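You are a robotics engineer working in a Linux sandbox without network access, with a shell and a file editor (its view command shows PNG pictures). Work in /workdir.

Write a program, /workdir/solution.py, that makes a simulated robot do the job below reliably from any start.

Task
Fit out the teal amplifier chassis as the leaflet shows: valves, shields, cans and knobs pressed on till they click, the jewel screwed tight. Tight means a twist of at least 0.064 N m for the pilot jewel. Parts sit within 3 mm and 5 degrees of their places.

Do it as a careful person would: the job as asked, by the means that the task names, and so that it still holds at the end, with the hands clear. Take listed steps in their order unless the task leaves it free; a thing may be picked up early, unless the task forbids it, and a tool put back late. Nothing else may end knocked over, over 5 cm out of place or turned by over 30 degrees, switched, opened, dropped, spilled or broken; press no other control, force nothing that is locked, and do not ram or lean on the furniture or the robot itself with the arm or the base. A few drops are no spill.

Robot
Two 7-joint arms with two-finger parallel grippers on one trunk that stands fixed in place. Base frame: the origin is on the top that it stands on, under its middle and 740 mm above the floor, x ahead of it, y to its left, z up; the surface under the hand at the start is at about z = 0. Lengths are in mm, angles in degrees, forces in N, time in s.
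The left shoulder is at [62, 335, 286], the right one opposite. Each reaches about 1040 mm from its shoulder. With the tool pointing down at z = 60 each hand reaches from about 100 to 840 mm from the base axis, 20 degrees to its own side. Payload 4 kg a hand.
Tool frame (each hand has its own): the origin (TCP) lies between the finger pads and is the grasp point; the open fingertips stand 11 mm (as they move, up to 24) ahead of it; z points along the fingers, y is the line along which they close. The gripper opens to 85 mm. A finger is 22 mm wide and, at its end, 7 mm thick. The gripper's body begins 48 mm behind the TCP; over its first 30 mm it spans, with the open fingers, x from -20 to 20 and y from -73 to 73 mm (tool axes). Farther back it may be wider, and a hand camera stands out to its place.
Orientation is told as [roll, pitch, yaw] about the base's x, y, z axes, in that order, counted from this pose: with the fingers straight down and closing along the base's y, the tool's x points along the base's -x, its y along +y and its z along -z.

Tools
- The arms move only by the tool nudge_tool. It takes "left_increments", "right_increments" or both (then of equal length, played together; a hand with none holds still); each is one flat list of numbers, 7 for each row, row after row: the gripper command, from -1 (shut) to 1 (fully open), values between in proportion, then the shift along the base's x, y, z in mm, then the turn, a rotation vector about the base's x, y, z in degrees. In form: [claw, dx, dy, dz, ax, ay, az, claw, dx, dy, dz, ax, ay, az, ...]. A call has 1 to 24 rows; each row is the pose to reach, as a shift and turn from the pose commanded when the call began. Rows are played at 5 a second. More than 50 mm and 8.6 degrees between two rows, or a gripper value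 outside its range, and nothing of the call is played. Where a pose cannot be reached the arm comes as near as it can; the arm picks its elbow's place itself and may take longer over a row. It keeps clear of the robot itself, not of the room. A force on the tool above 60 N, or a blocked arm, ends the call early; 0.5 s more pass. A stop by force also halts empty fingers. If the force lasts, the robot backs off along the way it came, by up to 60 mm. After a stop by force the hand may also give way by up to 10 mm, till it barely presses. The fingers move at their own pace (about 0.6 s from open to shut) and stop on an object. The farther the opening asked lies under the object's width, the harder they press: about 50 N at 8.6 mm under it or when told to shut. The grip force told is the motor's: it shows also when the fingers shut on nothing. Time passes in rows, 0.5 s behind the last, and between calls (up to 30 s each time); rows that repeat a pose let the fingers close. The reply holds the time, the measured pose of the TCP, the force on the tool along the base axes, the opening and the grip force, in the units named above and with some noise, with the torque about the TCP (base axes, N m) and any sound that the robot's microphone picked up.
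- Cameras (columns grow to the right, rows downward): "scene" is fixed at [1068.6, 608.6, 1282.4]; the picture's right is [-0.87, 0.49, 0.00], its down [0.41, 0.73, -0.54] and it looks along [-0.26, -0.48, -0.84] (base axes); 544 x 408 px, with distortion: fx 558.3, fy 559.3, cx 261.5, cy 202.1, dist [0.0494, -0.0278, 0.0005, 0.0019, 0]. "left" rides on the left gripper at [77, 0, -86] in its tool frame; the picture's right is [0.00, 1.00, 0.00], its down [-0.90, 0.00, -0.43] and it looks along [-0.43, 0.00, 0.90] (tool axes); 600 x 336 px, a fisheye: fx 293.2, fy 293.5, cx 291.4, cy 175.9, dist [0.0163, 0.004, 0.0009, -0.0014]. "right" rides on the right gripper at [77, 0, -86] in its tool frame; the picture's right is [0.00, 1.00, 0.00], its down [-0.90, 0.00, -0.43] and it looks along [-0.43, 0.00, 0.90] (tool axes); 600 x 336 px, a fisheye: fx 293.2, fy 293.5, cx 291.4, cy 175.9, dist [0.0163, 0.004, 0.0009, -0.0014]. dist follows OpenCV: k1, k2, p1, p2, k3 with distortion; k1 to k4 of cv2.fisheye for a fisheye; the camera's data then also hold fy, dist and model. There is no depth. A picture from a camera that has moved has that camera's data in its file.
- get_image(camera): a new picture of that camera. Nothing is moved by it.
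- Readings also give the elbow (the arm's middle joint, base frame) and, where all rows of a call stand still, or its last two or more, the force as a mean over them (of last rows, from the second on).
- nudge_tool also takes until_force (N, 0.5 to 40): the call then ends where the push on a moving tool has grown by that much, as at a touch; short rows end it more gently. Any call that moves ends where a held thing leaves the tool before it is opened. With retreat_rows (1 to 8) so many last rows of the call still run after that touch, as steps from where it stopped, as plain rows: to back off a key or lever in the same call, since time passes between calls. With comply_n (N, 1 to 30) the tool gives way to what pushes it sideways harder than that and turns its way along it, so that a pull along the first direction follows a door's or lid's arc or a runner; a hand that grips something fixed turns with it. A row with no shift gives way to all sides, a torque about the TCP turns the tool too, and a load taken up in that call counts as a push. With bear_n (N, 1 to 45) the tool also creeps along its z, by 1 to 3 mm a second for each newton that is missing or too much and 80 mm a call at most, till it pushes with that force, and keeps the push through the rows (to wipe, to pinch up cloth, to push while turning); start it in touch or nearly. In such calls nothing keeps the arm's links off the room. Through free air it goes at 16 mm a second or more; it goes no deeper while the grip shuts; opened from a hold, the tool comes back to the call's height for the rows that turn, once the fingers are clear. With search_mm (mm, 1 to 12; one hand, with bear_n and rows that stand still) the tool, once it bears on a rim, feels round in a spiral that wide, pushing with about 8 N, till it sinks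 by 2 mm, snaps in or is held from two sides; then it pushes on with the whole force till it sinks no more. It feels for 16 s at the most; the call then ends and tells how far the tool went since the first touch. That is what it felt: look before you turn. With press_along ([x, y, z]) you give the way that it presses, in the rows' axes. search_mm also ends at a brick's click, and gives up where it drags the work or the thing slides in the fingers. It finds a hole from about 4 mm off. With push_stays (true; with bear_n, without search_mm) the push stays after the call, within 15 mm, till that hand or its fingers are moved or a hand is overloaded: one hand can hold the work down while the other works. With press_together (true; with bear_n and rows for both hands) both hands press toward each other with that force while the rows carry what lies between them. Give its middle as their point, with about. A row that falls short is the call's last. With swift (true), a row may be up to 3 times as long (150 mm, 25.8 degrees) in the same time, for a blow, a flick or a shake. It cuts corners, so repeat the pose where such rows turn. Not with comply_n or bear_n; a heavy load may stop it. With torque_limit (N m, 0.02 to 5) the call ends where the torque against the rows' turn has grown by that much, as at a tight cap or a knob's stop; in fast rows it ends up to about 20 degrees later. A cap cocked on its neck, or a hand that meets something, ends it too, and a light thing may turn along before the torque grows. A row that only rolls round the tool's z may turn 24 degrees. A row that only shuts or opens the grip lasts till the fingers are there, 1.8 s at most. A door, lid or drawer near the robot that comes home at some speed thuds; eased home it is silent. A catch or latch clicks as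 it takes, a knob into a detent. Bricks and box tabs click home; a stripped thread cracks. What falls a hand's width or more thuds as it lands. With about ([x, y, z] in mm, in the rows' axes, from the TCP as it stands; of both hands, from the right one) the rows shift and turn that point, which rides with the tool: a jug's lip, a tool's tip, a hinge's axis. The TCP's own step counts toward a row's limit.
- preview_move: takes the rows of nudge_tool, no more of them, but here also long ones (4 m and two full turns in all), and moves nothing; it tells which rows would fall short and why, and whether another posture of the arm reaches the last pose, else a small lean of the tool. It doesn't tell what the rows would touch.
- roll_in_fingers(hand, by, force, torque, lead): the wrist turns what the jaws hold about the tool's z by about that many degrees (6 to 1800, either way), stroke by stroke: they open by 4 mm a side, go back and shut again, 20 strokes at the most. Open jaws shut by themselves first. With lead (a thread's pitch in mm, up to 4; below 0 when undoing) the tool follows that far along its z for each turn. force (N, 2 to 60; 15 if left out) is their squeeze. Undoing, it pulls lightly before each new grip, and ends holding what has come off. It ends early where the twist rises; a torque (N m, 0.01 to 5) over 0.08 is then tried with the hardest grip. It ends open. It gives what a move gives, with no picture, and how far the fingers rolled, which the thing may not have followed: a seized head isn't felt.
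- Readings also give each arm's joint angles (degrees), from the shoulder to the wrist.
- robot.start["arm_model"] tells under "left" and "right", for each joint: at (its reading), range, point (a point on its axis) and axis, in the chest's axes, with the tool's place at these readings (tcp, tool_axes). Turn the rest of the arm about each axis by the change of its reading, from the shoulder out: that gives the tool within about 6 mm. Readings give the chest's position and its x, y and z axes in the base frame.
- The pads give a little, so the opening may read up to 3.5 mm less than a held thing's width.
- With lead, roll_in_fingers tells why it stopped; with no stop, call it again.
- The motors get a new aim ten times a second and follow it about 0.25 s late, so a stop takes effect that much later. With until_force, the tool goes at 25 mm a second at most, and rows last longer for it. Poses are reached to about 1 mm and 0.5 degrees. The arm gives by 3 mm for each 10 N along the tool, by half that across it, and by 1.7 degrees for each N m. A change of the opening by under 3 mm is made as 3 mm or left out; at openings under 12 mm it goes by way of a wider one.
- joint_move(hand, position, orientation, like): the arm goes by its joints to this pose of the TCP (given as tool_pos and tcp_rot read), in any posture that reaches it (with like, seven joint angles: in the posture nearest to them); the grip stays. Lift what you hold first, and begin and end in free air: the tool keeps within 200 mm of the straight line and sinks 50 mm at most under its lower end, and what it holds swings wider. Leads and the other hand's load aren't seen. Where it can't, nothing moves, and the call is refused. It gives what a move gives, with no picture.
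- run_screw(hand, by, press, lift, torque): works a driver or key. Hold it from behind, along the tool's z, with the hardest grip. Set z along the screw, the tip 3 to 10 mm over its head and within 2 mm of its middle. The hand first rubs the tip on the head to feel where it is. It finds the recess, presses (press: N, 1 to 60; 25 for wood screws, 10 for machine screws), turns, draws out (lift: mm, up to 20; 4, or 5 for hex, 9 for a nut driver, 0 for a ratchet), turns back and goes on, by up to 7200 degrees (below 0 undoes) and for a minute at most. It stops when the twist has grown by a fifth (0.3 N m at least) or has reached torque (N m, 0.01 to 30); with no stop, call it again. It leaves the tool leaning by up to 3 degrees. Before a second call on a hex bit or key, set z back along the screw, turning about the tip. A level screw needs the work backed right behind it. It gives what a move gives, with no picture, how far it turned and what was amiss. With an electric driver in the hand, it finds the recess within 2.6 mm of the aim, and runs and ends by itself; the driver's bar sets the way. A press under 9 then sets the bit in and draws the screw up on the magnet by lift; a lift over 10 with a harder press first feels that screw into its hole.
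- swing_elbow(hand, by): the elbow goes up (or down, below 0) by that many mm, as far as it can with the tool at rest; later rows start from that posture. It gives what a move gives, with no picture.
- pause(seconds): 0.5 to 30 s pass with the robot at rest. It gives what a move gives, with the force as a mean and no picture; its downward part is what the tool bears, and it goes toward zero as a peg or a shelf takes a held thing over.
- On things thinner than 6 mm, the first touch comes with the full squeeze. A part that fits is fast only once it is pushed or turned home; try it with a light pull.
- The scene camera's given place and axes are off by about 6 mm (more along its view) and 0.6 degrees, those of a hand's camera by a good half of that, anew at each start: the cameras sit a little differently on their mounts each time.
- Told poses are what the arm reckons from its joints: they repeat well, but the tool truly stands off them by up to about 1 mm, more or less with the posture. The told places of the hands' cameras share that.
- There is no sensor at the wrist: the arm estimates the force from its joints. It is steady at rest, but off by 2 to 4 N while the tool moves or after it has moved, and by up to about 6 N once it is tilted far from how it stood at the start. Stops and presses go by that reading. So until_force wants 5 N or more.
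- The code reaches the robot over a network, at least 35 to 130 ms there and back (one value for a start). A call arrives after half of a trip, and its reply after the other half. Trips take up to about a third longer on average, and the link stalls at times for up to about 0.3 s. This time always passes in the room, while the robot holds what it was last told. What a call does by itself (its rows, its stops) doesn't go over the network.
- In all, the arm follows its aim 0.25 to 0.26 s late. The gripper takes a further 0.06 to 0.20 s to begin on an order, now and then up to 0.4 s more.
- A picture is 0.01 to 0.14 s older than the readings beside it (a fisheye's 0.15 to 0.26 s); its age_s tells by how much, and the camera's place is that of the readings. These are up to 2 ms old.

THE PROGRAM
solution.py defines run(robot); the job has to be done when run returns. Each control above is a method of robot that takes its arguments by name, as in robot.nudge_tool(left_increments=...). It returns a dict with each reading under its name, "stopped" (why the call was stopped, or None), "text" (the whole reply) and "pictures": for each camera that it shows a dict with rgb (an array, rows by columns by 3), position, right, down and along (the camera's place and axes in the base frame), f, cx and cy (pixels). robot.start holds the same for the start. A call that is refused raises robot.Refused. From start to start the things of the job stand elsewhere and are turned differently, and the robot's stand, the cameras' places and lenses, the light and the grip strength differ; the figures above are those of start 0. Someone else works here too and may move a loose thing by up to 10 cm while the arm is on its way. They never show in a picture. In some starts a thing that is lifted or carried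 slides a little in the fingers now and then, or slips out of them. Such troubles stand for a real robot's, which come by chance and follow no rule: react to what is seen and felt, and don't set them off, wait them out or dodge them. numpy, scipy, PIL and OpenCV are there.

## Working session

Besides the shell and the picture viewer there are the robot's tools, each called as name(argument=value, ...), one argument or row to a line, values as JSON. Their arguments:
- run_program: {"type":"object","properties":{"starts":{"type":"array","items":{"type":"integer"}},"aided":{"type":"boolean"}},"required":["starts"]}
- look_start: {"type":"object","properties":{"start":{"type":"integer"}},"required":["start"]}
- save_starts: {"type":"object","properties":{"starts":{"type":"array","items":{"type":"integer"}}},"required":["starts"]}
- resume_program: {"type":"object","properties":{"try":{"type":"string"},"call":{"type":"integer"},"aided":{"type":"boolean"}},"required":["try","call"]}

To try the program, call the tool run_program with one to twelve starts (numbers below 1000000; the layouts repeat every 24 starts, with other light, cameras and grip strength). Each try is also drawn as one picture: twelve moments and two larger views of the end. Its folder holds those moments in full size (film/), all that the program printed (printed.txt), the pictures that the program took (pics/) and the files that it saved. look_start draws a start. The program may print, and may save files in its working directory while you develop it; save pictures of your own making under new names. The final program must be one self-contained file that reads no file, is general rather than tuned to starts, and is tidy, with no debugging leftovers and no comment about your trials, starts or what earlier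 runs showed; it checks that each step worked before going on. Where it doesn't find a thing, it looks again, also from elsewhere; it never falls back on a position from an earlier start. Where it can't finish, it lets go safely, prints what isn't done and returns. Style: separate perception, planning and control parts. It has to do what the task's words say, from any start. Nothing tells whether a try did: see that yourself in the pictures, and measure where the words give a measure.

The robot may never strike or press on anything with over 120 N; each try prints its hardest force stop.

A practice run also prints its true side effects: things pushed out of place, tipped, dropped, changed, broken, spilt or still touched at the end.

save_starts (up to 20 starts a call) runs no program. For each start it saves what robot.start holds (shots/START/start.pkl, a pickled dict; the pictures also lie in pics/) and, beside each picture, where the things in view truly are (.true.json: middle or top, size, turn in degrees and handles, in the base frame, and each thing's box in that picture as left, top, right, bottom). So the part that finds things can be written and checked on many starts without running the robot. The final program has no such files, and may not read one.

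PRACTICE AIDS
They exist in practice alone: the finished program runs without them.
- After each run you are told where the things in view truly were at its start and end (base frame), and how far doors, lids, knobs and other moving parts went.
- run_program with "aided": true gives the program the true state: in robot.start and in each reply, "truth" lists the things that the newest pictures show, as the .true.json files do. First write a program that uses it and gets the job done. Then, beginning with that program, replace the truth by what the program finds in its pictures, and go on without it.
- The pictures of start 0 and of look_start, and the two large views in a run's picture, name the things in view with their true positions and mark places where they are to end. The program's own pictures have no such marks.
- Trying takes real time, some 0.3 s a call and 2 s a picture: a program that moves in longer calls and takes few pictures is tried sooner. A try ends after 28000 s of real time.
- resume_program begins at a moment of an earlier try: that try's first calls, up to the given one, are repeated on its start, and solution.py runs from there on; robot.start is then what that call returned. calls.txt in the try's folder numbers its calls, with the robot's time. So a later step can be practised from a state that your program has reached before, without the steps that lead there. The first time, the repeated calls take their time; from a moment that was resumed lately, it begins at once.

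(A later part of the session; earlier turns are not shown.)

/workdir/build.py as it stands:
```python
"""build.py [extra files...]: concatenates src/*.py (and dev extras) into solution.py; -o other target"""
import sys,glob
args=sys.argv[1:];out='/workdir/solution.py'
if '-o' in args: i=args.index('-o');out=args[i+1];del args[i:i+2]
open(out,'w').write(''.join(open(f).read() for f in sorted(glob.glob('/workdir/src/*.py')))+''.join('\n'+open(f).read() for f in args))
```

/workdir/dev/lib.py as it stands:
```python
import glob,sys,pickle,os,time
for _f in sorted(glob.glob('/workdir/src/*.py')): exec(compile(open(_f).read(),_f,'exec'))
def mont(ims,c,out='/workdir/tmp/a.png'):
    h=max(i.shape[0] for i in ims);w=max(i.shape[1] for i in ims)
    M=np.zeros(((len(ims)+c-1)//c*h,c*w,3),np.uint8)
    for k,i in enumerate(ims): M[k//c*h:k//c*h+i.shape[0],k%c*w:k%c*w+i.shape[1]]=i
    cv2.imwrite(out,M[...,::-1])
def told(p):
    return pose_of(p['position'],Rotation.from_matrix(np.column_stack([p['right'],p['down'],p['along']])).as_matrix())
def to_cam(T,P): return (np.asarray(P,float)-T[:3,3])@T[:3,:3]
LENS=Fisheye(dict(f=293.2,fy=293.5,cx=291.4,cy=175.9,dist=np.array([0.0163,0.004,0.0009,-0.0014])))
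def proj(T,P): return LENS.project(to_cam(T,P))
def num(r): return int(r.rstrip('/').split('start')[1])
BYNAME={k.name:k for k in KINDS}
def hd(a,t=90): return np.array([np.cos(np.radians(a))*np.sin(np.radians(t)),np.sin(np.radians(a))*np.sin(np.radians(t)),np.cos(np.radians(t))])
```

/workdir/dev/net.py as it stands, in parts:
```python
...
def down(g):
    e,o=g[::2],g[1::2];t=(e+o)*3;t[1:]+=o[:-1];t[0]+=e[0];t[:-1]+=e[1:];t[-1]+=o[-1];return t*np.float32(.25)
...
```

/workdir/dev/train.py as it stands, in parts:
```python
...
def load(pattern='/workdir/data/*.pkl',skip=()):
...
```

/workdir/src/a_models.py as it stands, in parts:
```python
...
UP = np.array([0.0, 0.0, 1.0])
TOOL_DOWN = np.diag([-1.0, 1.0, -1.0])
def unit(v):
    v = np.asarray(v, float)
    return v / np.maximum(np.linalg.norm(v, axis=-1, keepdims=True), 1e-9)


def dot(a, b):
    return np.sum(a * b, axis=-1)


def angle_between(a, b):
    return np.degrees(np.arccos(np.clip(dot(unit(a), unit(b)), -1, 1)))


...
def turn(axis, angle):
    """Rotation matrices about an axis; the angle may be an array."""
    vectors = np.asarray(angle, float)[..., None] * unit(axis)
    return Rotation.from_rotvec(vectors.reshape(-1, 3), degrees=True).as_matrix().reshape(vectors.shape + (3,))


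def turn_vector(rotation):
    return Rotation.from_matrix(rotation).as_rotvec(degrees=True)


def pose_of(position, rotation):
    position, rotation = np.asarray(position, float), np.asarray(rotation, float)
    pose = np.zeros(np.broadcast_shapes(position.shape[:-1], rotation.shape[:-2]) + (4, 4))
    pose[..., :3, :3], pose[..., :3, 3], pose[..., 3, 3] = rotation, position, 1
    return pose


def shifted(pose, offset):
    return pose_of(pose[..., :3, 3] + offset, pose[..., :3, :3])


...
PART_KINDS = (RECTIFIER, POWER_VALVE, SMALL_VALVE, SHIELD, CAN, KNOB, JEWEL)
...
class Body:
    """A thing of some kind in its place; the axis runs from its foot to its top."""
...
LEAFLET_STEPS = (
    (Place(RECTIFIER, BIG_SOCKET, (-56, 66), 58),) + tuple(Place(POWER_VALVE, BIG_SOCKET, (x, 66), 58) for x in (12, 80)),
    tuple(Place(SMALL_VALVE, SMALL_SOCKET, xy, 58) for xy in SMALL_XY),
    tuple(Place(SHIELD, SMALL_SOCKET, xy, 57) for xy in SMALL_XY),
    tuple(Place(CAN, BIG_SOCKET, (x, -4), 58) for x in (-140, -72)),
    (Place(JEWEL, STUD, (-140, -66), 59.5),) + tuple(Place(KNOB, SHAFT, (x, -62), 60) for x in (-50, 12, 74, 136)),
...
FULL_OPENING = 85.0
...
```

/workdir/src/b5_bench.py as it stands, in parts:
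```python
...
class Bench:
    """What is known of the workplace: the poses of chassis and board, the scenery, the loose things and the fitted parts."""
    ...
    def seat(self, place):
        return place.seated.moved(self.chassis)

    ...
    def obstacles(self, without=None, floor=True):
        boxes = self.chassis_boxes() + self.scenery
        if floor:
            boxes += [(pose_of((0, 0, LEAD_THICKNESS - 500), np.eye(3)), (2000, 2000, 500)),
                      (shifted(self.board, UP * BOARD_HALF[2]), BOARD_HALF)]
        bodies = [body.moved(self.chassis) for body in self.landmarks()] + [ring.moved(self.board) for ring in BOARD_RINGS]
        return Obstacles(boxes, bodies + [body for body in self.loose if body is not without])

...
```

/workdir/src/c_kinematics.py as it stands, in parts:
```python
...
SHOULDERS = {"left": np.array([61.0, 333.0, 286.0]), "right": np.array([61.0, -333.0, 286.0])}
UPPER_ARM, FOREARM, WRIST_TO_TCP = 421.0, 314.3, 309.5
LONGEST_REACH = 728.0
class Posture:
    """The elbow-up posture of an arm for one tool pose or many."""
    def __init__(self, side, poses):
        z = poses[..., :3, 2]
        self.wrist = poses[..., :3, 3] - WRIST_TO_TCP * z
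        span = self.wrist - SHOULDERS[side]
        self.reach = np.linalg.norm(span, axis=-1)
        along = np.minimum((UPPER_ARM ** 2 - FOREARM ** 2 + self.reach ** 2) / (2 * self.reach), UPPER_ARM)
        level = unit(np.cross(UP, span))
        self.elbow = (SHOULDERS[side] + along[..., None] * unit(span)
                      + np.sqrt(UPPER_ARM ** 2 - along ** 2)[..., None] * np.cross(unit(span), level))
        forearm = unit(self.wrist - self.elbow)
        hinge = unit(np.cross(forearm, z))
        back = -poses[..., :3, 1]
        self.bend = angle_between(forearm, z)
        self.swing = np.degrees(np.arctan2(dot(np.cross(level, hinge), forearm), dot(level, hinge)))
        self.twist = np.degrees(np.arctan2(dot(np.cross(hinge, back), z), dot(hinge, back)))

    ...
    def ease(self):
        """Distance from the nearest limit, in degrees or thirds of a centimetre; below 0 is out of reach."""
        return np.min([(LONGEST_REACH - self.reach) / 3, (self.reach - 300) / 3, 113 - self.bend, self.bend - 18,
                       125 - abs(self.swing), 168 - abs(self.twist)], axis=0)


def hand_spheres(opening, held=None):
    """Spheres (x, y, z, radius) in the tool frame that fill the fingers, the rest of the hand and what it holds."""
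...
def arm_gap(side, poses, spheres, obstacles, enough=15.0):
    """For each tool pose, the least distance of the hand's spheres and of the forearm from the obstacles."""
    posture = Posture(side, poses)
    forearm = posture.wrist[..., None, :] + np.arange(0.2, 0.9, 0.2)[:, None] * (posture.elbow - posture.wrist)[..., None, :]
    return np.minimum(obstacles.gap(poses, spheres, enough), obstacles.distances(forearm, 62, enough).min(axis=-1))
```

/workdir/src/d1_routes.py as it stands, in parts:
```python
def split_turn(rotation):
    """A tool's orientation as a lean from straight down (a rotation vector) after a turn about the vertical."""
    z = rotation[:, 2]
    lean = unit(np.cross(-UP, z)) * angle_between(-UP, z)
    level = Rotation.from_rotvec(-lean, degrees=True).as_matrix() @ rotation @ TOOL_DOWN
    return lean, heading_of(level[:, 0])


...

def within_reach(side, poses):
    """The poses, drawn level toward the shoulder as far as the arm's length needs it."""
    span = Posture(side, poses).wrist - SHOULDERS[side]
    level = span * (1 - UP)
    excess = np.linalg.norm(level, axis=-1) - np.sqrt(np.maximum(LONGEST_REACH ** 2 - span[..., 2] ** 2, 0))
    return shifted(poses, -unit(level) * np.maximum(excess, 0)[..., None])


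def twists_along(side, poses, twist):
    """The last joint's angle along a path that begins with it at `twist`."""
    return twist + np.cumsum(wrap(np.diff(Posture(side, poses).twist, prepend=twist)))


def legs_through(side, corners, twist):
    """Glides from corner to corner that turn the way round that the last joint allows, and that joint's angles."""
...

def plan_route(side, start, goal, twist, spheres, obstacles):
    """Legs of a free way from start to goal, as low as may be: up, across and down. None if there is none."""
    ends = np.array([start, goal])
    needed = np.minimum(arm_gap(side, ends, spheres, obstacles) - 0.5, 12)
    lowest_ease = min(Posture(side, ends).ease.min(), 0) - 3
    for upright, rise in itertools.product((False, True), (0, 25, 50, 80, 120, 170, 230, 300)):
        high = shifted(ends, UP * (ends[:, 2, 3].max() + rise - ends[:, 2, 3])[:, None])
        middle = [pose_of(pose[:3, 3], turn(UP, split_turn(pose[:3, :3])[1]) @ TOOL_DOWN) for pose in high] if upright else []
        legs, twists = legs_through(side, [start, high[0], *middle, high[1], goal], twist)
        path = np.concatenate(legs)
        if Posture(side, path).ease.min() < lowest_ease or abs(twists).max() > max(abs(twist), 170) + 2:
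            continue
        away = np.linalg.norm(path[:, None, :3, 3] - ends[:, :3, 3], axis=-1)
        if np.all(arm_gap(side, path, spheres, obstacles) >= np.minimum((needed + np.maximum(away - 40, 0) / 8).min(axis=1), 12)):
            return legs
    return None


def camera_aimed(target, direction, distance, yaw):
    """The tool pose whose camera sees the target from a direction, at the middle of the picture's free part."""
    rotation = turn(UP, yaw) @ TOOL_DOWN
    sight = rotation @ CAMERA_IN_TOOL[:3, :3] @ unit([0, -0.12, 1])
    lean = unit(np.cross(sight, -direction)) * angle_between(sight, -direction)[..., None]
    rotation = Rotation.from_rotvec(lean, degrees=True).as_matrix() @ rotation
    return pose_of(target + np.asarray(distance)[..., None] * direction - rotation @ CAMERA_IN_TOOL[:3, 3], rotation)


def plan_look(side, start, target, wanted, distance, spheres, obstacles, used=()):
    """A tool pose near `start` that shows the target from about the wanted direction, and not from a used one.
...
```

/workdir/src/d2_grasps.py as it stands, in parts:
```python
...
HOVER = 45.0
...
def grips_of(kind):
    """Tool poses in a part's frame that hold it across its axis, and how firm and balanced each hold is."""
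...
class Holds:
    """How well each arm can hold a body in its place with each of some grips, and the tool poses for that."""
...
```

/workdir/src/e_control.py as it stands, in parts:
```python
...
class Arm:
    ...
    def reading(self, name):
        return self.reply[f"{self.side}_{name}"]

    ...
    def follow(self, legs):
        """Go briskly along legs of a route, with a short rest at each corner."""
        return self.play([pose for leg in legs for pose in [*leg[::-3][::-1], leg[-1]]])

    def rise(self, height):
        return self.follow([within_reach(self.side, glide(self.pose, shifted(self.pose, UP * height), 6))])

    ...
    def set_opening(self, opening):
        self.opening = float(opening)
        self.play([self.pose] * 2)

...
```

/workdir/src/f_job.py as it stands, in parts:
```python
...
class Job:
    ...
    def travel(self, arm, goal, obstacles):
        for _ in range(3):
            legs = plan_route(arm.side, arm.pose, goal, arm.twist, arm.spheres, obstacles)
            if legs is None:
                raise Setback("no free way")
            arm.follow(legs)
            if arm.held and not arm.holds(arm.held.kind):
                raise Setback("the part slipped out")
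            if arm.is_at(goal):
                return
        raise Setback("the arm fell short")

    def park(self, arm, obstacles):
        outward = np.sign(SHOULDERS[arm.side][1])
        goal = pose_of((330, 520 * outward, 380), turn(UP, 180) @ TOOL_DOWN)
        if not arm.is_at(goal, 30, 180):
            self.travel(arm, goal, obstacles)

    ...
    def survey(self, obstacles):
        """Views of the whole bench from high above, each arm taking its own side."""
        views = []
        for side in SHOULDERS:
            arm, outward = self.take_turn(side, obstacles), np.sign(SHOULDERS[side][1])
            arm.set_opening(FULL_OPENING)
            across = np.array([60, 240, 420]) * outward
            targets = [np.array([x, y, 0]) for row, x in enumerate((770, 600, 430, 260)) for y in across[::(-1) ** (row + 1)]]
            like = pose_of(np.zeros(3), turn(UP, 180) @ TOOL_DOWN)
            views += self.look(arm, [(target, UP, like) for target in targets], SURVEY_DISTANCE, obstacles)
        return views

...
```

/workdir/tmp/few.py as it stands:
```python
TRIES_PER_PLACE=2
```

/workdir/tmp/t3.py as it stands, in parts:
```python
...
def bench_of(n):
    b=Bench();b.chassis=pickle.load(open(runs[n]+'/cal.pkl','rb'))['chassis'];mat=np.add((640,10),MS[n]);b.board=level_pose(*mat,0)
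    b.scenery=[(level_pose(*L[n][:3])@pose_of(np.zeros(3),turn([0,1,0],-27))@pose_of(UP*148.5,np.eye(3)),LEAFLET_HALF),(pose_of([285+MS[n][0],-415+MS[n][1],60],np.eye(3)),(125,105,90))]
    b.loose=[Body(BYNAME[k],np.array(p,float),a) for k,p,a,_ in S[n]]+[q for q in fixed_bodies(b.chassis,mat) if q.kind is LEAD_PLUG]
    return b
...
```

run_program(
  starts=[0],
  aided=true,
)

```text
start 0: the program ran to its end; ended at 288 s after 146 calls; force stops 0; side effects: none; picture: runs/013_start0/film.png
truly, at the start (base frame, mm): valve amplifier chassis middle [580.0, 24.0, 62.0], turned 13.0 degrees; small valve middle [463.0, 369.0, 10.0], turned 87.0 degrees; small valve middle [671.0, 194.0, 22.0], turned 172.0 degrees; small valve middle [679.0, 272.0, 22.0], turned 97.0 degrees; valve shield middle [618.0, 274.0, 25.0], turned 146.0 degrees; valve shield middle [624.0, 328.0, 25.0], turned -59.0 degrees; valve shield middle [450.0, -268.0, 25.0], turned 153.0 degrees; power valve middle [510.0, -462.0, 18.0], turned 136.0 degrees; power valve middle [539.0, 382.0, 18.0], turned 92.0 degrees; rectifier valve middle [614.0, -441.0, 16.0], turned -83.0 degrees; capacitor can middle [567.0, -335.0, 28.0], turned -75.0 degrees; capacitor can middle [689.0, -451.0, 16.0], turned -179.0 degrees; control knob middle [749.0, -433.0, 16.0], turned -127.0 degrees; control knob middle [727.0, -292.0, 22.0], turned -12.0 degrees; control knob middle [497.0, 266.0, 22.0], turned 31.0 degrees; control knob middle [691.0, 371.0, 12.0], turned -179.0 degrees
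truly, at the end (base frame, mm): valve amplifier chassis middle [580.0, 24.0, 62.0], turned 13.0 degrees; small valve middle [463.0, 369.0, 10.0], turned 87.0 degrees; small valve middle [671.0, 194.0, 22.0], turned 172.0 degrees; small valve middle [679.0, 272.0, 22.0], turned 97.0 degrees; valve shield middle [618.0, 274.0, 25.0], turned 146.0 degrees; valve shield middle [624.0, 328.0, 25.0], turned -59.0 degrees; valve shield middle [450.0, -268.0, 25.0], turned 153.0 degrees; power valve middle [510.0, -462.0, 18.0], turned 136.0 degrees; power valve middle [577.0, 91.0, 105.0], turned 80.0 degrees; rectifier valve middle [614.0, -441.0, 16.0], turned -83.0 degrees; capacitor can middle [567.0, -335.0, 28.0], turned -75.0 degrees; capacitor can middle [689.0, -451.0, 16.0], turned -179.0 degrees; control knob middle [749.0, -433.0, 16.0], turned -127.0 degrees; control knob middle [727.0, -292.0, 22.0], turned -12.0 degrees; control knob middle [497.0, 266.0, 22.0], turned 31.0 degrees; control knob middle [691.0, 371.0, 12.0], turned -179.0 degrees
[84 t159] chassis [579.5, 23.0] 13.4 6 ['cap', 'cap', 'con', 'con', 'con', 'con', 'pil', 'pow', 'pow', 'rec', 'sma', 'sma', 'sma', 'tes', 'tes', 'tes', 'tes', 'tes', 'tes', 'tes', 'val', 'val', 'val']
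rectifier valve: the arm fell short
[87 t173]   RECOVER []
rectifier valve: the arm fell short
[90 t176]   RECOVER []
[97 t193] PICK left power valve [539.0, 383.0, 18.0] err [-0.3, 1.5, 0.4] tilt 90/91 sure 2.8 lean 30 grip 60 merit 10.4 -> SEAT
[105 t211]   held w 35.2 moved [2.0, -0.0, -0.6] 0.1 ev 70 | prior err [-0.2, 0.2, 0.3] tilt 90/91 | fit err [1.8, 0.3, -0.2] tilt 90/91
power valve: the arm fell short
[108 t218]   RECOVER []
[111 t225]   held w 35.2 moved [-0.0, 0.0, -0.1] 0.6 ev 64 | prior err [-0.1, -0.3, 2.8] tilt 0/1 | fit err [-0.1, -0.3, 2.8] tilt 1/1
[121 t241] PICK left power valve [605.0, 185.0, 58.0] err [-0.7, -1.2, -0.5] tilt 0/0 sure 3.5 lean 0 grip 0 merit 12.5 -> SEAT
[129 t258]   held w 36.0 moved [-0.4, 0.0, -1.1] 1.4 ev 30 | prior err [0.4, -0.3, -0.3] tilt 0/1 | fit err [0.7, -0.6, 0.8] tilt 1/1
[132 t269]   held w 36.0 moved [-0.1, -0.0, -0.2] 0.4 ev 16 | prior err [1.2, 1.3, 0.5] tilt 0/2 | fit err [1.3, 1.4, 0.8] tilt 0/2
[134 t272]   touch foot [12.1, 66.1, 70.4] seat (12, 66) 58
[135 t277]   bear 35 {'search_mm': 4} foot [14.8, 67.2, 59.1] [1.3, 0.1, 0.6] ['the left tool went since the first touch: [2.1, 2.1, -11.3]', 'heard: snap'] stopped in row 5 (left hand): it sank and bears again, or is held from two sides; the commanded pose is now th
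power valve: the arm fell short
[140 t283]   RECOVER []
power valve: the arm fell short
[143 t285]   RECOVER []
Traceback (most recent call last):
  File "solution.py", line 2379, in run
    try: _run(CTX['rec'])
         ~~~~^^^^^^^^^^^^
  File "solution.py", line 1350, in run
    job.work()
    ~~~~~~~~^^
  File "solution.py", line 1345, in work
    self.park(arm, self.bench.obstacles())
    ~~~~~~~~~^^^^^^^^^^^^^^^^^^^^^^^^^^^^^
  File "solution.py", line 1143, in park
    self.travel(arm, goal, obstacles)
    ~~~~~~~~~~~^^^^^^^^^^^^^^^^^^^^^^
  File "solution.py", line 1137, in travel
    raise Setback("the arm fell short")
<run_path>.Setback: the arm fell short

cpu 33 calls 146 pics 43
```

```bash
cd /workdir && wc -l src/*.py && cat > dev/lg.py <<'E'
"""lg.py run a b [text]: calls a..b of a recorded run"""
from lib import *
def tool(r,s): return pose_of(r[s+'_tool_pos'],Rotation.from_euler('xyz',r[s+'_tcp_rot'],degrees=True).as_matrix()@TOOL_DOWN)
def readlog(r):
    r=glob.glob(f'/workdir/runs/{r}*')[0] if not os.path.isdir(r) else r
    return pickle.load(open(r+'/log.pkl','rb'))
def rgb_of(e): return cv2.imdecode(e['pic']['jpg'],cv2.IMREAD_COLOR_RGB)
if __name__=='__main__':
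    D=readlog(sys.argv[1]);a,b=int(sys.argv[2]),int(sys.argv[3]);last=D['start'];R=lambda v,n=0:np.round(v,n).astype(float if n else int).tolist()
    for e in D['log']:
        r=e['r'];s=e['side']
        if a<=e['n']<=b:
            if 'pic' in e: print(e['n'],s[0],'PIC',e['stack'])
            else:
                k=dict(e['k']);x=''
                if s+'_increments' in k:
                    rows=np.reshape(k.pop(s+'_increments'),(-1,7));T=tool(last,s);G=pose_of(T[:3,3]+rows[-1,1:4],Rotation.from_rotvec(rows[-1,4:],degrees=True).as_matrix()@T[:3,:3]);N=tool(r,s);P=Posture(s,G)
                    x=f"rows {len(rows)} miss {R(N[:3,3]-G[:3,3],1)} {np.linalg.norm(turn_vector(N[:3,:3]@G[:3,:3].T)):.1f} model {R([P.reach,P.swing,P.bend,P.twist])}"
                print(e['n'],s[0],e['stack'].split('>')[-1],f"t{r['time']:.0f}",R(r[s+'_tool_pos'],1),R(r[s+'_tcp_rot']),x,'J',R(r[s+'_joint angles']),'F',R(r[s+'_force']),'w',r[s+'_width'],k or '',(r['stopped'] or '')[:150])
                if len(sys.argv)>4: print('   ',[l for l in r['text'].splitlines() if not l.startswith(('left_','right_','chest','time'))])
        if 'pic' not in e: last=r
E
python3 dev/lg.py 013 80 91 t;python3 dev/lg.py 013 105 108 t; python3 dev/lg.py 013 135 141 t
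```

```text
   239 src/a_models.py
    46 src/b1_camera.py
    55 src/b2_network.py
   134 src/b3_view.py
   135 src/b4_fit.py
   109 src/b5_bench.py
    65 src/c_kinematics.py
    92 src/d1_routes.py
    67 src/d2_grasps.py
    76 src/d3_planner.py
    88 src/e_control.py
   246 src/f_job.py
   973 src/z_weights.py
  2325 total
80 l travel t153 [580.3, 45.5, 158.1] [4, 5, -156] rows 16 miss [106.3, 47.9, 7.1] 71.9 model [515, 20, 48, -156] J [175, -68, 94, 76, 73, 88, -94] F [1, 0, 1] w 85.2  
    ['left hand out of reach, approached as far as the arm can: row 3 (row 3: joint 1 at its end (1 is at the shoulder); short by 5.0 mm and 2.0 degrees)', "left joints allow a turn about the tool's z of: [270.0, -80.0]"]
81 l travel t155 [572.0, 44.1, 157.9] [4, 6, -150] rows 16 miss [98.0, 46.5, 6.9] 66.0 model [515, 20, 48, -156] J [175, -66, 95, 78, 72, 87, -102] F [2, 0, 0] w 85.2  
    ['left hand out of reach, approached as far as the arm can: row 4 (row 4: joint 1 at its end (1 is at the shoulder); short by 6.0 mm and 3.0 degrees)', "left joints allow a turn about the tool's z of: [280.0, -70.0]"]
82 l travel t156 [575.1, 44.6, 158.2] [3, 6, -154] rows 24 miss [-44.8, 5.2, 0.3] 151.2 model [691, 5, 89, 94] J [176, -67, 95, 77, 73, 88, -97] F [0, 1, 1] w 85.2  
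    ['left hand out of reach, approached as far as the arm can: row 4 (row 4: joint 1 at its end (1 is at the shoulder); short by 2.0 mm and 8.0 degrees)', "left joints allow a turn about the tool's z of: [270.0, -70.0]"]
83 l travel t158 [576.8, 45.5, 158.6] [3, 6, -156] rows 24 miss [-43.4, 6.0, 0.4] 149.5 model [691, 5, 89, 95] J [175, -67, 95, 77, 73, 88, -95] F [0, 1, 1] w 85.2  
    ['left hand out of reach, approached as far as the arm can: row 4 (row 4: joint 1 at its end (1 is at the shoulder); short by 2.0 mm and 7.0 degrees)', "left joints allow a turn about the tool's z of: [270.0, -80.0]"]
84 l travel t159 [578.4, 47.7, 158.7] [2, 6, -164] rows 24 miss [-44.0, 8.4, 0.1] 149.1 model [696, 5, 91, 102] J [175, -67, 94, 76, 72, 89, -87] F [-1, 0, 2] w 85.2  
    ['left hand out of reach, approached as far as the arm can: row 4 (row 4: joint 1 at its end (1 is at the shoulder); short by 3.0 mm and 7.0 degrees)', "left joints allow a turn about the tool's z of: [260.0, -80.0]"]
85 l travel t171 [579.5, 49.1, 182.1] [3, 6, -163] rows 24 miss [249.5, -470.9, -197.9] 17.9 model [520, 0, 87, 35] J [175, -65, 94, 75, 71, 90, -86] F [-1, 0, 2] w 85.2  
    ['left hand out of reach, approached as far as the arm can: row 2 (row 2: joint 1 at its end (1 is at the shoulder); short by 23.0 mm and 1.0 degrees)', "left joints allow a turn about the tool's z of: [260.0, -90.0]"]
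86 l travel t172 [580.1, 50.7, 194.4] [3, 6, -163] rows 24 miss [250.1, -469.3, -185.6] 18.4 model [520, 0, 87, 35] J [175, -64, 95, 74, 69, 90, -86] F [-1, 1, 1] w 85.2  
    ['left hand out of reach, approached as far as the arm can: row 1 (row 1: joint 1 at its end (1 is at the shoulder); short by 11.0 mm and 0.0 degrees)', "left joints allow a turn about the tool's z of: [260.0, -90.0]"]
87 l travel t173 [581.1, 51.5, 206.5] [3, 6, -163] rows 24 miss [251.1, -468.5, -173.5] 18.5 model [520, 0, 87, 35] J [175, -62, 96, 73, 67, 90, -84] F [0, 0, 0] w 85.2  
    ['left hand out of reach, approached as far as the arm can: row 2 (row 2: joint 1 at its end (1 is at the shoulder); short by 35.0 mm and 0.0 degrees)', "left joints allow a turn about the tool's z of: [260.0, -90.0]"]
88 l travel t174 [581.9, 53.7, 229.4] [3, 6, -162] rows 24 miss [251.9, -466.3, -150.6] 18.9 model [520, 0, 87, 35] J [176, -59, 97, 70, 64, 90, -82] F [1, 0, 0] w 85.2  
    ['left hand out of reach, approached as far as the arm can: row 1 (row 1: joint 1 at its end (1 is at the shoulder); short by 12.0 mm and 0.0 degrees)', "left joints allow a turn about the tool's z of: [260.0, -90.0]"]
89 l travel t175 [582.2, 55.2, 241.5] [3, 6, -162] rows 24 miss [252.2, -464.8, -138.5] 19.0 model [520, 0, 87, 35] J [175, -59, 95, 69, 64, 92, -82] F [0, 0, 1] w 85.2  
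    ['left hand out of reach, approached as far as the arm can: row 2 (row 2: joint 1 at its end (1 is at the shoulder); short by 34.0 mm and 0.0 degrees)', "left joints allow a turn about the tool's z of: [260.0, -90.0]"]
90 l travel t176 [584.1, 56.7, 253.3] [4, 6, -162] rows 23 miss [254.1, -463.3, -126.7] 19.6 model [520, 0, 87, 35] J [175, -58, 95, 68, 64, 93, -82] F [0, 0, 0] w 85.2  
    ['left hand out of reach, approached as far as the arm can: row 1 (row 1: joint 1 at its end (1 is at the shoulder); short by 23.0 mm and 1.0 degrees)', "left joints allow a turn about the tool's z of: [260.0, -90.0]"]
91 l travel t180 [528.6, 384.6, 118.0] [0, -4, 180] rows 18 miss [-0.1, -0.3, 0.0] 0.2 model [509, 0, 54, 6] J [132, -70, 91, 95, 68, 90, -46] F [0, 1, -1] w 85.2  
    ["left joints allow a turn about the tool's z of: [220.0, -180.0]"]
105 l PIC pick>check_held
106 l travel t215 [558.7, 179.4, 157.0] [-15, 31, -153] rows 22 miss [-6.0, 100.7, 24.4] 31.9 model [544, 63, 73, -139] J [175, -74, 89, 94, 95, 117, -116] F [-1, 2, 1] w 35.2  
    ['left hand out of reach, approached as far as the arm can: row 15 (row 15: joint 1, 6 at its end (1 is at the shoulder); short by 19.0 mm and 6.0 degrees)', "left joints allow a turn about the tool's z of: [290.0, -50.0]"]
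107 l travel t217 [558.7, 179.1, 156.8] [-15, 31, -152] rows 10 miss [-6.0, 100.4, 24.2] 31.6 model [544, 63, 73, -139] J [175, -74, 89, 95, 95, 117, -117] F [-1, 2, 0] w 35.2  
    ['left hand out of reach, approached as far as the arm can: row 3 (row 3: joint 1, 6 at its end (1 is at the shoulder); short by 20.0 mm and 6.0 degrees)', "left joints allow a turn about the tool's z of: [290.0, -50.0]"]
108 l travel t218 [558.8, 179.1, 156.8] [-15, 31, -152] rows 10 miss [-5.9, 100.4, 24.2] 31.6 model [544, 63, 73, -139] J [175, -74, 89, 95, 95, 117, -117] F [-1, 2, 0] w 35.2  
    ['left hand out of reach, approached as far as the arm can: row 3 (row 3: joint 1, 6 at its end (1 is at the shoulder); short by 20.0 mm and 6.0 degrees)', "left joints allow a turn about the tool's z of: [290.0, -50.0]"]
135 l press_on t277 [579.1, 92.1, 115.3] [0, 2, 15] rows 5 miss [2.5, 1.7, -11.3] 0.2 model [595, -1, 63, 141] J [171, -77, 88, 75, 76, 95, 99] F [1, 0, 1] w 36.0 {'bear_n': 35, 'press_along': [0, 0, -1], 'search_mm': 4} stopped in row 5 (left hand): it sank and bears again, or is held from two sides; the commanded pose is now the measured one
    ["left joints allow a turn about the tool's z of: [70.0, -280.0]", 'the left tool went since the first touch: [2.1, 2.1, -11.3]', 'heard: snap', 'stopped in row 5 (left hand): it sank and bears again, or is held from two sides; the commanded pose is now the measured one']
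136 l let_go t278 [579.1, 92.1, 115.3] [0, 2, 15] rows 2 miss [0.0, 0.0, 0.0] 0.0 model [595, -2, 62, 142] J [171, -77, 88, 75, 76, 95, 99] F [1, 0, 0] w 59.2  
    ["left joints allow a turn about the tool's z of: [70.0, -280.0]"]
137 l let_go t280 [578.6, 92.0, 160.1] [0, 2, 15] rows 4 miss [-0.5, -0.1, -0.2] 0.0 model [607, -1, 68, 141] J [172, -73, 86, 71, 73, 99, 100] F [1, 0, 0] w 59.2  
    ["left joints allow a turn about the tool's z of: [70.0, -280.0]"]
138 l travel t281 [579.9, 94.6, 288.0] [-1, 2, 15] rows 24 miss [174.2, -295.1, -92.0] 114.6 model [536, 0, 88, 60] J [175, -61, 86, 57, 65, 108, 108] F [1, 2, 0] w 59.2  
    ['left hand out of reach, approached as far as the arm can: row 5 (row 5: joint 1 at its end (1 is at the shoulder); short by 23.0 mm and 1.0 degrees)', "left joints allow a turn about the tool's z of: [60.0, -280.0]"]
139 l travel t282 [580.1, 95.4, 294.9] [-1, 2, 15] rows 24 miss [217.5, -369.1, -85.1] 143.3 model [521, 0, 87, 45] J [175, -57, 96, 55, 57, 104, 111] F [0, 0, -1] w 59.2  
    ['left hand out of reach, approached as far as the arm can: row 1 (row 1: joint 1 at its end (1 is at the shoulder); short by 16.0 mm and 0.0 degrees)', "left joints allow a turn about the tool's z of: [60.0, -280.0]"]
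140 l travel t283 [580.7, 96.3, 299.2] [-1, 2, 16] rows 24 miss [218.1, -368.3, -80.8] 142.8 model [521, 0, 87, 45] J [176, -56, 96, 55, 57, 105, 111] F [0, 0, 0] w 59.2  
    ['left hand out of reach, approached as far as the arm can: row 1 (row 1: joint 1 at its end (1 is at the shoulder); short by 17.0 mm and 0.0 degrees)', "left joints allow a turn about the tool's z of: [60.0, -280.0]"]
141 l travel t284 [580.7, 96.4, 304.0] [-1, 1, 16] rows 24 miss [218.0, -368.3, -76.0] 142.9 model [522, 0, 87, 45] J [175, -56, 95, 55, 57, 105, 111] F [1, 1, 0] w 59.2  
    ['left hand out of reach, approached as far as the arm can: row 1 (row 1: joint 1 at its end (1 is at the shoulder); short by 7.0 mm and 0.0 degrees)', "left joints allow a turn about the tool's z of: [60.0, -280.0]"]
```

```bash
cd /workdir && cat > tmp/t4.py <<'E'
import sys;sys.path.insert(0,'/workdir/dev')
from lg import *
D=readlog(sys.argv[1])
for e in D['log'][int(sys.argv[2]):int(sys.argv[3])]:
    if 'pic' in e: continue
    r=e['r'];s=e['side'];T=tool(r,s);P=Posture(s,T);u=unit(P.wrist-SHOULDERS[s]);a=np.cross(u,P.elbow-SHOULDERS[s]);b=np.cross(u,r[s+'_elbow']-SHOULDERS[s])
    print(e['n'],s[0],np.round(T[:3,3]).astype(int),'sw',int(angle_between(a,b)*np.sign(np.cross(a,b)@u)),np.round(r[s+'_joint angles']).astype(int))
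m=D['start']['arm_model']['left'];print({k:np.round(v,2).tolist() for k,v in m.items()})
E
python3 tmp/t4.py 013 0 82
```

```text
1 r [ 342 -473  380] sw 2 [-68   2 -42  92   1  87  55]
2 r [ 330 -520  380] sw 3 [-70   4 -37  90   2  87  33]
3 l [362 104 381] sw -6 [ 17  10 -24  83   4  88 139]
4 l [689 339 381] sw 5 [ 7 34 10 48  0 83 24]
5 l [734 368 373] sw 8 [ 5 40 14 39 -3 84  7]
7 l [733 291 373] sw 4 [  3  40   8  39 -14  84   0]
9 l [716 110 370] sw 7 [ 23  40  13  42 -10  78 -17]
11 l [607  61 378] sw 8 [ 34  37  14  43  -4  92 -24]
13 l [607 240 378] sw 6 [18 26 14 61 -5 83 -6]
15 l [607 420 378] sw 7 [ -2  26  15  61 -10  84  16]
17 l [437 420 378] sw 0 [-2  2 15 92 -4 75 17]
19 l [437 240 378] sw 0 [ 15   3  -1  92   3  75 -16]
21 l [437  60 378] sw -3 [ 35  15  -7  77   9  80 -42]
23 l [267  60 378] sw 0 [ 45   0 -15  95   9  80 -62]
25 l [267 240 378] sw -2 [ 35 -20   3 110   7  81 -33]
27 l [267 420 378] sw -40 [ 36 -29  33 110  16  84  -5]
29 l [330 520 380] sw -11 [65 -8 92 92  8 88 26]
30 r [ 330 -520  380] sw 3 [-70   4 -37  90   2  87  33]
31 r [ 734 -370  373] sw 31 [-11  44 -37  37  36  88  -7]
33 r [ 734 -290  372] sw 37 [-13  45 -44  37  28  86 -16]
35 r [ 715 -110  370] sw 33 [  5  44 -41  41  32  80 -34]
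37 r [607 -61 378] sw 30 [ 16  41 -38  41  31  95 -39]
39 r [ 607 -240  378] sw 27 [-11  32 -44  59  26  87 -26]
41 r [ 607 -420  378] sw 28 [-33  32 -44  60  22  85  -5]
43 r [ 438 -420  378] sw 6 [-61   6 -50  90   2  75  11]
45 r [ 436 -239  378] sw 9 [-38   8 -61  90  11  76 -23]
47 r [437 -61 378] sw 26 [  3  23 -57  77  28  85 -58]
49 r [267 -60 378] sw 2 [ -2   2 -64  94  11  81 -63]
51 r [ 267 -240  378] sw -19 [ -7 -21 -21 109  -5  81 -13]
53 r [ 267 -420  378] sw 12 [ -8 -21  14 110   1  80  21]
55 r [610  76 258] sw 15 [  37   50  -16   41   27   83 -144]
56 r [610  76 151] sw 12 [  37   54  -14   53   27   68 -149]
58 r [536  32 157] sw 31 [ 17  51 -39  67  27  69 -84]
60 r [632  71 151] sw 36 [ 34  66 -38  32  50  89 -18]
62 r [474  -2 151] sw 37 [  8  43 -56  99  58  54   7]
64 r [630  -2 140] sw 76 [ -6  75 -81  56  50  76 111]
66 r [ 423 -361  380] sw 39 [-63  27 -83  82  19  93  31]
67 r [ 330 -520  380] sw 21 [-100   15  -81   89   14   89   19]
68 l [518  89 334] sw -69 [146 -55  89  80  25  74  80]
69 l [518  89 127] sw -67 [146 -70 102  96  38  52  82]
71 l [610  76 151] sw -36 [175 -47 128  87  52  53  33]
73 l [568  51 156] sw -73 [175 -67  95  78  72  89 -15]
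74 l [568  52 157] sw -72 [176 -67  95  78  72  89 -16]
75 l [567  52 157] sw -72 [176 -67  95  78  72  89 -17]
76 l [603  58 157] sw -71 [175 -67  98  69  68  88 -42]
77 l [613  61 158] sw -76 [175 -70  94  67  72  91 -51]
78 l [619  62 158] sw -77 [175 -70  93  65  72  92 -56]
79 l [586  48 158] sw -74 [175 -68  95  74  72  88 -88]
80 l [580  46 158] sw -74 [175 -68  94  76  73  88 -94]
81 l [572  44 158] sw -72 [ 175  -66   95   78   72   87 -102]
82 l [575  45 158] sw -72 [176 -67  95  77  73  88 -97]Traceback (most recent call last):
  File "/workdir/tmp/t4.py", line 8, in <module>
    m=D['start']['arm_model']['left'];print({k:np.round(v,2).tolist() for k,v in m.items()})
                                               ~~~~~~~~^^^^^
    return _wrapfunc(a, 'round', decimals=decimals, out=out)
    return _wrapit(obj, method, *args, **kwds)
    result = getattr(arr, method)(*args, **kwds)
numpy._core._exceptions._UFuncOutputCastingError: Cannot cast ufunc 'multiply' output from dtype('float64') to dtype('bool') with casting rule 'same_kind'
```

```bash
cd /workdir && python3 - <<'E'
p='src/c_kinematics.py';s=open(p).read()
s=s.replace('''        self.bend = angle''','''        self.stoop = 90 - angle_between(self.elbow - SHOULDERS[side], span * (1 - UP))
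        self.stoop = np.degrees(np.arcsin(dot(self.elbow - SHOULDERS[side], np.cross(level, UP)) / UPPER_ARM))
        self.across = -np.sign(SHOULDERS[side][1]) * poses[..., 1, 3]
        self.bend = angle''').replace('''        self.stoop = 90 - angle_between(self.elbow - SHOULDERS[side], span * (1 - UP))
''','')
s=s.replace('''        return np.min([(LONGEST_REACH - self.reach) / 3, (self.reach - 300) / 3, 113 - self.bend, self.bend - 18,
                       125 - abs(self.swing), 168 - abs(self.twist)], axis=0)''','''        return np.min([(LONGEST_REACH - self.reach) / 3, (self.reach - 300) / 3, (330 - self.across) / 3, self.stoop - 14,
                       113 - self.bend, self.bend - 18, 125 - abs(self.swing), 168 - abs(self.twist)], axis=0)''')
open(p,'w').write(s)
p='src/e_control.py';s=open(p).read()
s=s.replace('''    def rise(self''','''    def raise_elbow(self):
        """Routes are planned for the elbow at its highest, from which it drifts as the tool moves."""
        sag = Posture(self.side, self.pose).elbow[2] - self.reading("elbow")[2]
        if sag > 15:
            with contextlib.suppress(self.robot.Refused):
                self.reply = self.robot.swing_elbow(hand=self.side, by=float(sag))

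    def rise(self''')
open(p,'w').write(s)
p='src/f_job.py';s=open(p).read()
s=s.replace('''            arm.follow(legs)
''','''            arm.follow(legs)
            arm.raise_elbow()
''')
s=s.replace("(330, 520 * outward, 380)","(480, 560 * outward, 310)")
s=s.replace("(770, 600, 430, 260)","(770, 600, 440, 300)")
open(p,'w').write(s)
E
python3 build.py dev/wrap.py tmp/few.py
```

```text
(no output)
```

run_program(
  starts=[0],
  aided=true,
)

```text
start 0: the program ran to its end; ended at 211 s after 90 calls; force stops 0; side effects: none; picture: runs/014_start0/film.png
truly, at the start (base frame, mm): valve amplifier chassis middle [580.0, 24.0, 62.0], turned 13.0 degrees; small valve middle [463.0, 369.0, 10.0], turned 87.0 degrees; small valve middle [671.0, 194.0, 22.0], turned 172.0 degrees; small valve middle [679.0, 272.0, 22.0], turned 97.0 degrees; valve shield middle [618.0, 274.0, 25.0], turned 146.0 degrees; valve shield middle [624.0, 328.0, 25.0], turned -59.0 degrees; valve shield middle [450.0, -268.0, 25.0], turned 153.0 degrees; power valve middle [510.0, -462.0, 18.0], turned 136.0 degrees; power valve middle [539.0, 382.0, 18.0], turned 92.0 degrees; rectifier valve middle [614.0, -441.0, 16.0], turned -83.0 degrees; capacitor can middle [567.0, -335.0, 28.0], turned -75.0 degrees; capacitor can middle [689.0, -451.0, 16.0], turned -179.0 degrees; control knob middle [749.0, -433.0, 16.0], turned -127.0 degrees; control knob middle [727.0, -292.0, 22.0], turned -12.0 degrees; control knob middle [497.0, 266.0, 22.0], turned 31.0 degrees; control knob middle [691.0, 371.0, 12.0], turned -179.0 degrees
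truly, at the end (base frame, mm): valve amplifier chassis middle [580.0, 24.0, 62.0], turned 13.0 degrees; small valve middle [463.0, 369.0, 10.0], turned 87.0 degrees; small valve middle [671.0, 194.0, 22.0], turned 172.0 degrees; small valve middle [679.0, 272.0, 22.0], turned 97.0 degrees; valve shield middle [618.0, 274.0, 25.0], turned 146.0 degrees; valve shield middle [624.0, 328.0, 25.0], turned -59.0 degrees; valve shield middle [450.0, -268.0, 25.0], turned 153.0 degrees; power valve middle [510.0, -462.0, 18.0], turned 136.0 degrees; power valve middle [539.0, 382.0, 18.0], turned 92.0 degrees; rectifier valve middle [614.0, -441.0, 16.0], turned -83.0 degrees; capacitor can middle [567.0, -335.0, 28.0], turned -75.0 degrees; capacitor can middle [689.0, -451.0, 16.0], turned -179.0 degrees; control knob middle [749.0, -433.0, 16.0], turned -127.0 degrees; control knob middle [727.0, -292.0, 22.0], turned -12.0 degrees; control knob middle [497.0, 266.0, 22.0], turned 31.0 degrees; control knob middle [691.0, 371.0, 12.0], turned -179.0 degrees
[89 t198] chassis [579.3, 23.5] 13.4 7 ['cap', 'cap', 'con', 'con', 'con', 'con', 'pil', 'pow', 'pow', 'rec', 'sma', 'sma', 'sma', 'tes', 'tes', 'tes', 'tes', 'tes', 'tes', 'tes', 'tes', 'val', 'val', 'val']
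rectifier valve: no free way
[89 t198]   RECOVER []
Traceback (most recent call last):
  File "solution.py", line 1330, in fill
    self.inspect(move.side, move.part)
    ~~~~~~~~~~~~^^^^^^^^^^^^^^^^^^^^^^
  File "solution.py", line 1213, in inspect
    arm = self.take_turn(side, obstacles)
  File "solution.py", line 1159, in take_turn
    self.park(other, obstacles)
    ~~~~~~~~~^^^^^^^^^^^^^^^^^^
  File "solution.py", line 1153, in park
    self.travel(arm, goal, obstacles)
    ~~~~~~~~~~~^^^^^^^^^^^^^^^^^^^^^^
  File "solution.py", line 1140, in travel
    raise Setback("no free way")
<run_path>.Setback: no free way

During handling of the above exception, another exception occurred:

Traceback (most recent call last):
  File "solution.py", line 2389, in run
    try: _run(CTX['rec'])
         ~~~~^^^^^^^^^^^^
  File "solution.py", line 1360, in run
    job.work()
    ~~~~~~~~^^
  File "solution.py", line 1352, in work
    if not all([self.fill(place) for place in step]):
                ~~~~~~~~~^^^^^^^
  File "solution.py", line 1343, in fill
    self.recover()
    ~~~~~~~~~~~~^^
  File "solution.py", line 2365, in f
    r=g(self,*a,**k)
  File "solution.py", line 1312, in recover
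    arm.set_opening(max(arm.reading("width") + 8, 30))
    ~~~~~~~~~~~~~~~^^^^^^^^^^^^^^^^^^^^^^^^^^^^^^^^^^^
  File "solution.py", line 1103, in set_opening
    self.play([self.pose] * 2)
    ~~~~~~~~~^^^^^^^^^^^^^^^^^
  File "solution.py", line 1077, in play
    self.reply = self.robot.nudge_tool(**{f"{self.side}_increments": rows.ravel().tolist()}, **options)
                 ~~~~~~~~~~~~~~~~~~~~~^^^^^^^^^^^^^^^^^^^^^^^^^^^^^^^^^^^^^^^^^^^^^^^^^^^^^^^^^^^^^^^^^
  File "solution.py", line 2346, in f
    r=getattr(s.r,name)(**k);s.n+=1;side=k.get('camera') or k.get('hand') or ('left' if 'left_increments' in k else 'right')
Refused: 1.1929411764705882 is not a number from -1 to 1

cpu 31 calls 89 pics 35
```

```bash
cd /workdir && python3 tmp/t4.py 014 56 90 2>/dev/null; cat > tmp/t5.py <<'E'
import sys;sys.path.insert(0,'/workdir/dev')
from lg import *
np.set_printoptions(suppress=True,precision=0,linewidth=200)
D=readlog('014');e=[e for e in D['log'] if 'pic' in e][-1];r=[e for e in D['log'] if 'pic' not in e][-1]['r']
b=Bench();b.chassis=e['chassis'];b.board=e['board'];b.scenery=e['scenery'];b.loose=[Body(BYNAME[q[0]],q[1],q[2]) for q in e['loose']]
for p,h in b.scenery: print(p[:3,3],np.array(h))
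s='left';T=tool(r,s);G=pose_of((480,560,310),turn(UP,180)@TOOL_DOWN);tw=-r['left_joint angles'][6];print(T[:3,3],Posture(s,T).twist,tw)
for rise in(0,50):
  high=shifted(np.array([T,G]),UP*(310+rise-np.array([T[2,3],310]))[:,None])
  legs,tws=legs_through(s,[T,high[0],high[1],G],Posture(s,T).twist);P=Posture(s,np.concatenate(legs))
  for k in('ease','stoop','reach','bend','swing','twist'): print(k,getattr(P,k)[::4])
  print(arm_gap(s,np.concatenate(legs),hand_spheres(85),b.obstacles())[::4])
E
python3 tmp/t5.py
```

```text
58 r [540 -82 368] sw 4 [ 25  28  -5  59   4  88 -62]
59 r [609  75 151] sw -7 [  47   52   12   56    5   64 -138]
61 r [537  31 156] sw 11 [ 28  46 -14  67   6  66 -71]
63 r [632  71 151] sw 16 [ 38  63 -15  33  30  85 -13]
65 r [474  -3 152] sw 19 [ 21  34 -33 100  40  43  20]
66 r [474  -3 151] sw 10 [ 30  31 -18 100  28  39  30]
68 r [629  -3 140] sw 49 [ -2  64 -55  57  22  67 124]
69 r [629  -3 140] sw 11 [ 12  55 -12  58 -20  67 146]
71 r [ 513 -437  310] sw -11 [ -2  25  24  76 -15  86  60]
72 r [ 481 -560  309] sw -15 [ -8  25  33  77 -14  82  41]
73 l [518  88 263] sw -13 [ -7  32 -21  85 -29  67 126]
74 l [517  89 127] sw -15 [ -7  44 -21  94 -31  49 138]
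76 l [610  76 152] sw 7 [34 38 13 86 -9 41 76]
78 l [536  32 156] sw 21 [ 49  46  30  70 -19  72  12]
80 l [652  60 156] sw 31 [ 36  57  39  50 -37  82 -37]
81 l [652  61 156] sw 17 [ 31  54  23  50 -24  78 -43]
83 l [474  -3 151] sw 31 [  77   41   50   93  -23   49 -120]
84 l [474  -4 151] sw 12 [  62   35   22   93    2   46 -140]
86 l [572  24 154] sw -18 [ 25  50 -21  61  24  76  14]
87 l [626  39 155] sw -34 [ 22  65 -35  33  35  97 107]
88 l [626  38 156] sw -18 [ 26  63 -17  33  20  95 112]
[251. -43. 132.] [  6. 211. 148.]
[ 255. -445.   15.] [ 87. 117.  22.]
[ 272. -441.   45.] [123.  76.  22.]
[ 266. -419.   75.] [113.  65.  22.]
[ 269. -413.  105.] [91. 56. 22.]
[ 270. -408.  135.] [69. 39. 22.]
[626.  38. 156.] 116.39156681956696 -111.7
ease [ 6.  2. -0. -3. -3.  5. 12. 16. 20. 18. 16. 13. 11. 10.  9.  8.  8.  8.  9.]
stoop [62. 62. 60. 56. 56. 50. 44. 39. 36. 32. 30. 27. 25. 24. 23. 22. 22. 22. 23.]
reach [709. 723. 728. 728. 728. 711. 689. 669. 650. 633. 618. 605. 594. 585. 579. 575. 574. 575. 579.]
bend [ 96. 105. 112. 116. 116. 108. 101.  97.  93.  90.  87.  85.  84.  82.  81.  80.  80.  80.  80.]
swing [5. 5. 6. 6. 6. 5. 5. 5. 5. 5. 4. 4. 4. 3. 3. 2. 2. 1. 0.]
twist [117. 117. 118. 119. 111. 104.  96.  89.  83.  76.  71.  65.  60.  54.  50.  45.  40.  36.  31.]
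[15. 15. 15. 15. 15. 15. 15. 15. 15. 15. 15. 15. 15. 15. 15. 15. 15. 15. 15.]
ease [ 6.  2. -0. -3. -7. -7. -6. -2.  5. 10. 13. 16. 14. 11. 10.  8.  8.  7.  7.  8.  9.  9.]
stoop [62. 62. 61. 57. 53. 52. 52. 48. 42. 37. 33. 30. 28. 25. 24. 22. 22. 21. 21. 22. 23. 23.]
reach [709. 722. 728. 728. 728. 728. 728. 720. 700. 681. 664. 649. 636. 625. 617. 610. 606. 604. 605. 608. 605. 582.]
bend [ 96. 105. 112. 116. 120. 120. 119. 115. 108. 103. 100.  97.  95.  93.  91.  90.  89.  89.  89.  89.  87.  80.]
swing [ 5.  5.  6.  6.  6.  6.  6.  6.  5.  5.  5.  5.  4.  4.  3.  3.  2.  2.  1.  0.  0. -0.]
twist [117. 117. 118. 119. 119. 114. 107.  99.  92.  85.  79.  73.  67.  61.  56.  51.  46.  42.  37.  32.  28.  28.]
[15. 15. 15. 15. 15. 15. 15. 15. 15. 15. 15. 15. 15. 15. 15. 15. 15. 15. 15. 15. 15. 15.]
```

```bash
cd /workdir && python3 - <<'E'
p='src/d1_routes.py';s=open(p).read()
a=s.index('def plan_route');b=s.index('def camera_aimed')
s=s[:a]+'''def plan_route(side, start, goal, twist, spheres, obstacles):
    """Legs of a free way from start to goal, as low as may be: up, across and down. None if there is none.

    Where the straight way across strains the arm, the route passes a point halfway with the tool upright.
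    """
    ends = np.array([start, goal])
    needed = arm_gap(side, ends, spheres, obstacles) - 0.5
    enough_ease, routes = min(Posture(side, ends).ease.min(), 0) - 2, []
    for detour, rise in itertools.product((False, True), (0, 25, 50, 80, 120, 170, 230, 300)):
        corners = list(shifted(ends, UP * np.maximum(ends[:, 2, 3].min() + rise - ends[:, 2, 3], 0)[:, None]))
        if detour:
            across = np.concatenate(legs_through(side, corners, twist)[0])
            middle = across[len(across) // 2]
            corners.insert(1, within_reach(side, pose_of(middle[:3, 3], turn(UP, split_turn(middle[:3, :3])[1]) @ TOOL_DOWN), 640))
        legs, twists = legs_through(side, [start, *corners, goal], twist)
        path = np.concatenate(legs)
        away = np.linalg.norm(path[:, None, :3, 3] - ends[:, :3, 3], axis=-1)
        if np.all(arm_gap(side, path, spheres, obstacles) >= np.minimum((needed + np.maximum(away - 40, 0) / 8).min(axis=1), 12)):
            routes.append((min(Posture(side, path).ease.min(), 172 - abs(twists[1:]).max()), legs))
            if routes[-1][0] > enough_ease:
                break
    return max(routes, key=lambda route: route[0])[1] if routes else None


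'''+s[b:]
s=s.replace('''def within_reach(side, poses):
    """The poses, drawn level toward the shoulder as far as the arm's length needs it."""''','''def within_reach(side, poses, reach=LONGEST_REACH):
    """The poses, drawn level toward the shoulder till the wrist is within some reach of it."""''').replace("np.maximum(LONGEST_REACH ** 2 - span","np.maximum(reach ** 2 - span")
open(p,'w').write(s)
p='src/e_control.py';s=open(p).read()
s=s.replace("self.opening = float(opening)","self.opening = float(min(opening, FULL_OPENING))")
open(p,'w').write(s)
E
cat > tmp/t6.py <<'E'
from t3 import *
rng=np.random.default_rng(0);st=[]
for n in map(int,sys.argv[1:]):
    b=bench_of(n);O=b.obstacles()
    for side in SHOULDERS:
        poses=[pose_of((480,560*np.sign(SHOULDERS[side][1]),310),turn(UP,180)@TOOL_DOWN)]
        for p in [q for q in b.loose if q.kind in PART_KINDS]+[b.seat(pl) for s in LEAFLET_STEPS for pl in s][::2]:
            g=grips_of(p.kind)[0][::7];H=Holds(p,g,b.obstacles(p),sides=(side,));ok=np.flatnonzero(H.merit[side]>-99)
            if len(ok):
                poses.append(shifted(H.poses[side][rng.choice(ok)],UP*HOVER))
                l=plan_look(side,poses[-1],p.centre,unit([*rng.normal(0,.6,2),1]),195,hand_spheres(85),O)
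                if l: poses.append(l[0])
        for _ in range(25):
            i,j=rng.choice(len(poses),2,replace=False);t=time.time();legs=plan_route(side,poses[i],poses[j],Posture(side,poses[i]).twist,hand_spheres(50),O)
            if legs is None: print('none',n,side,poses[i][:3,3],poses[j][:3,3]);continue
            P=Posture(side,np.concatenate(legs));e=P.ease.min();tw=abs(twists_along(side,np.concatenate(legs),Posture(side,poses[i]).twist)).max();st.append((e,len(legs),time.time()-t))
            if e<-4 or tw>175: print(n,side,round(e),len(legs),'reach',int(P.reach.min()),'stoop',int(P.stoop.min()),'bend',int(P.bend.min()),int(P.bend.max()),'swing',int(abs(P.swing).max()),'tw',int(tw),'across',int(P.across.max()))
st=np.array(st);print(len(st),(st[:,1]==4).mean(),st[:,2].mean())
E
cd tmp && sed -i "s#'tmp/#'/workdir/tmp/#g; s#'runs/#'/workdir/runs/#" t3.py && python3 t6.py 0 2 7 11 16 20
```

```text
none 2 left [672.9 361.6  84. ] [ 376.1 -153.   113. ]
16 right -4 3 reach 524 stoop 27 bend 26 117 swing 57 tw 171 across 38
299 0.0 0.011621645063062177
```

```bash
cd /workdir && python3 build.py dev/wrap.py tmp/few.py; tail -1 nets/n4.log
```

```text
5000 1758 ce 0.4297 off 4.73 axis 0.464
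```

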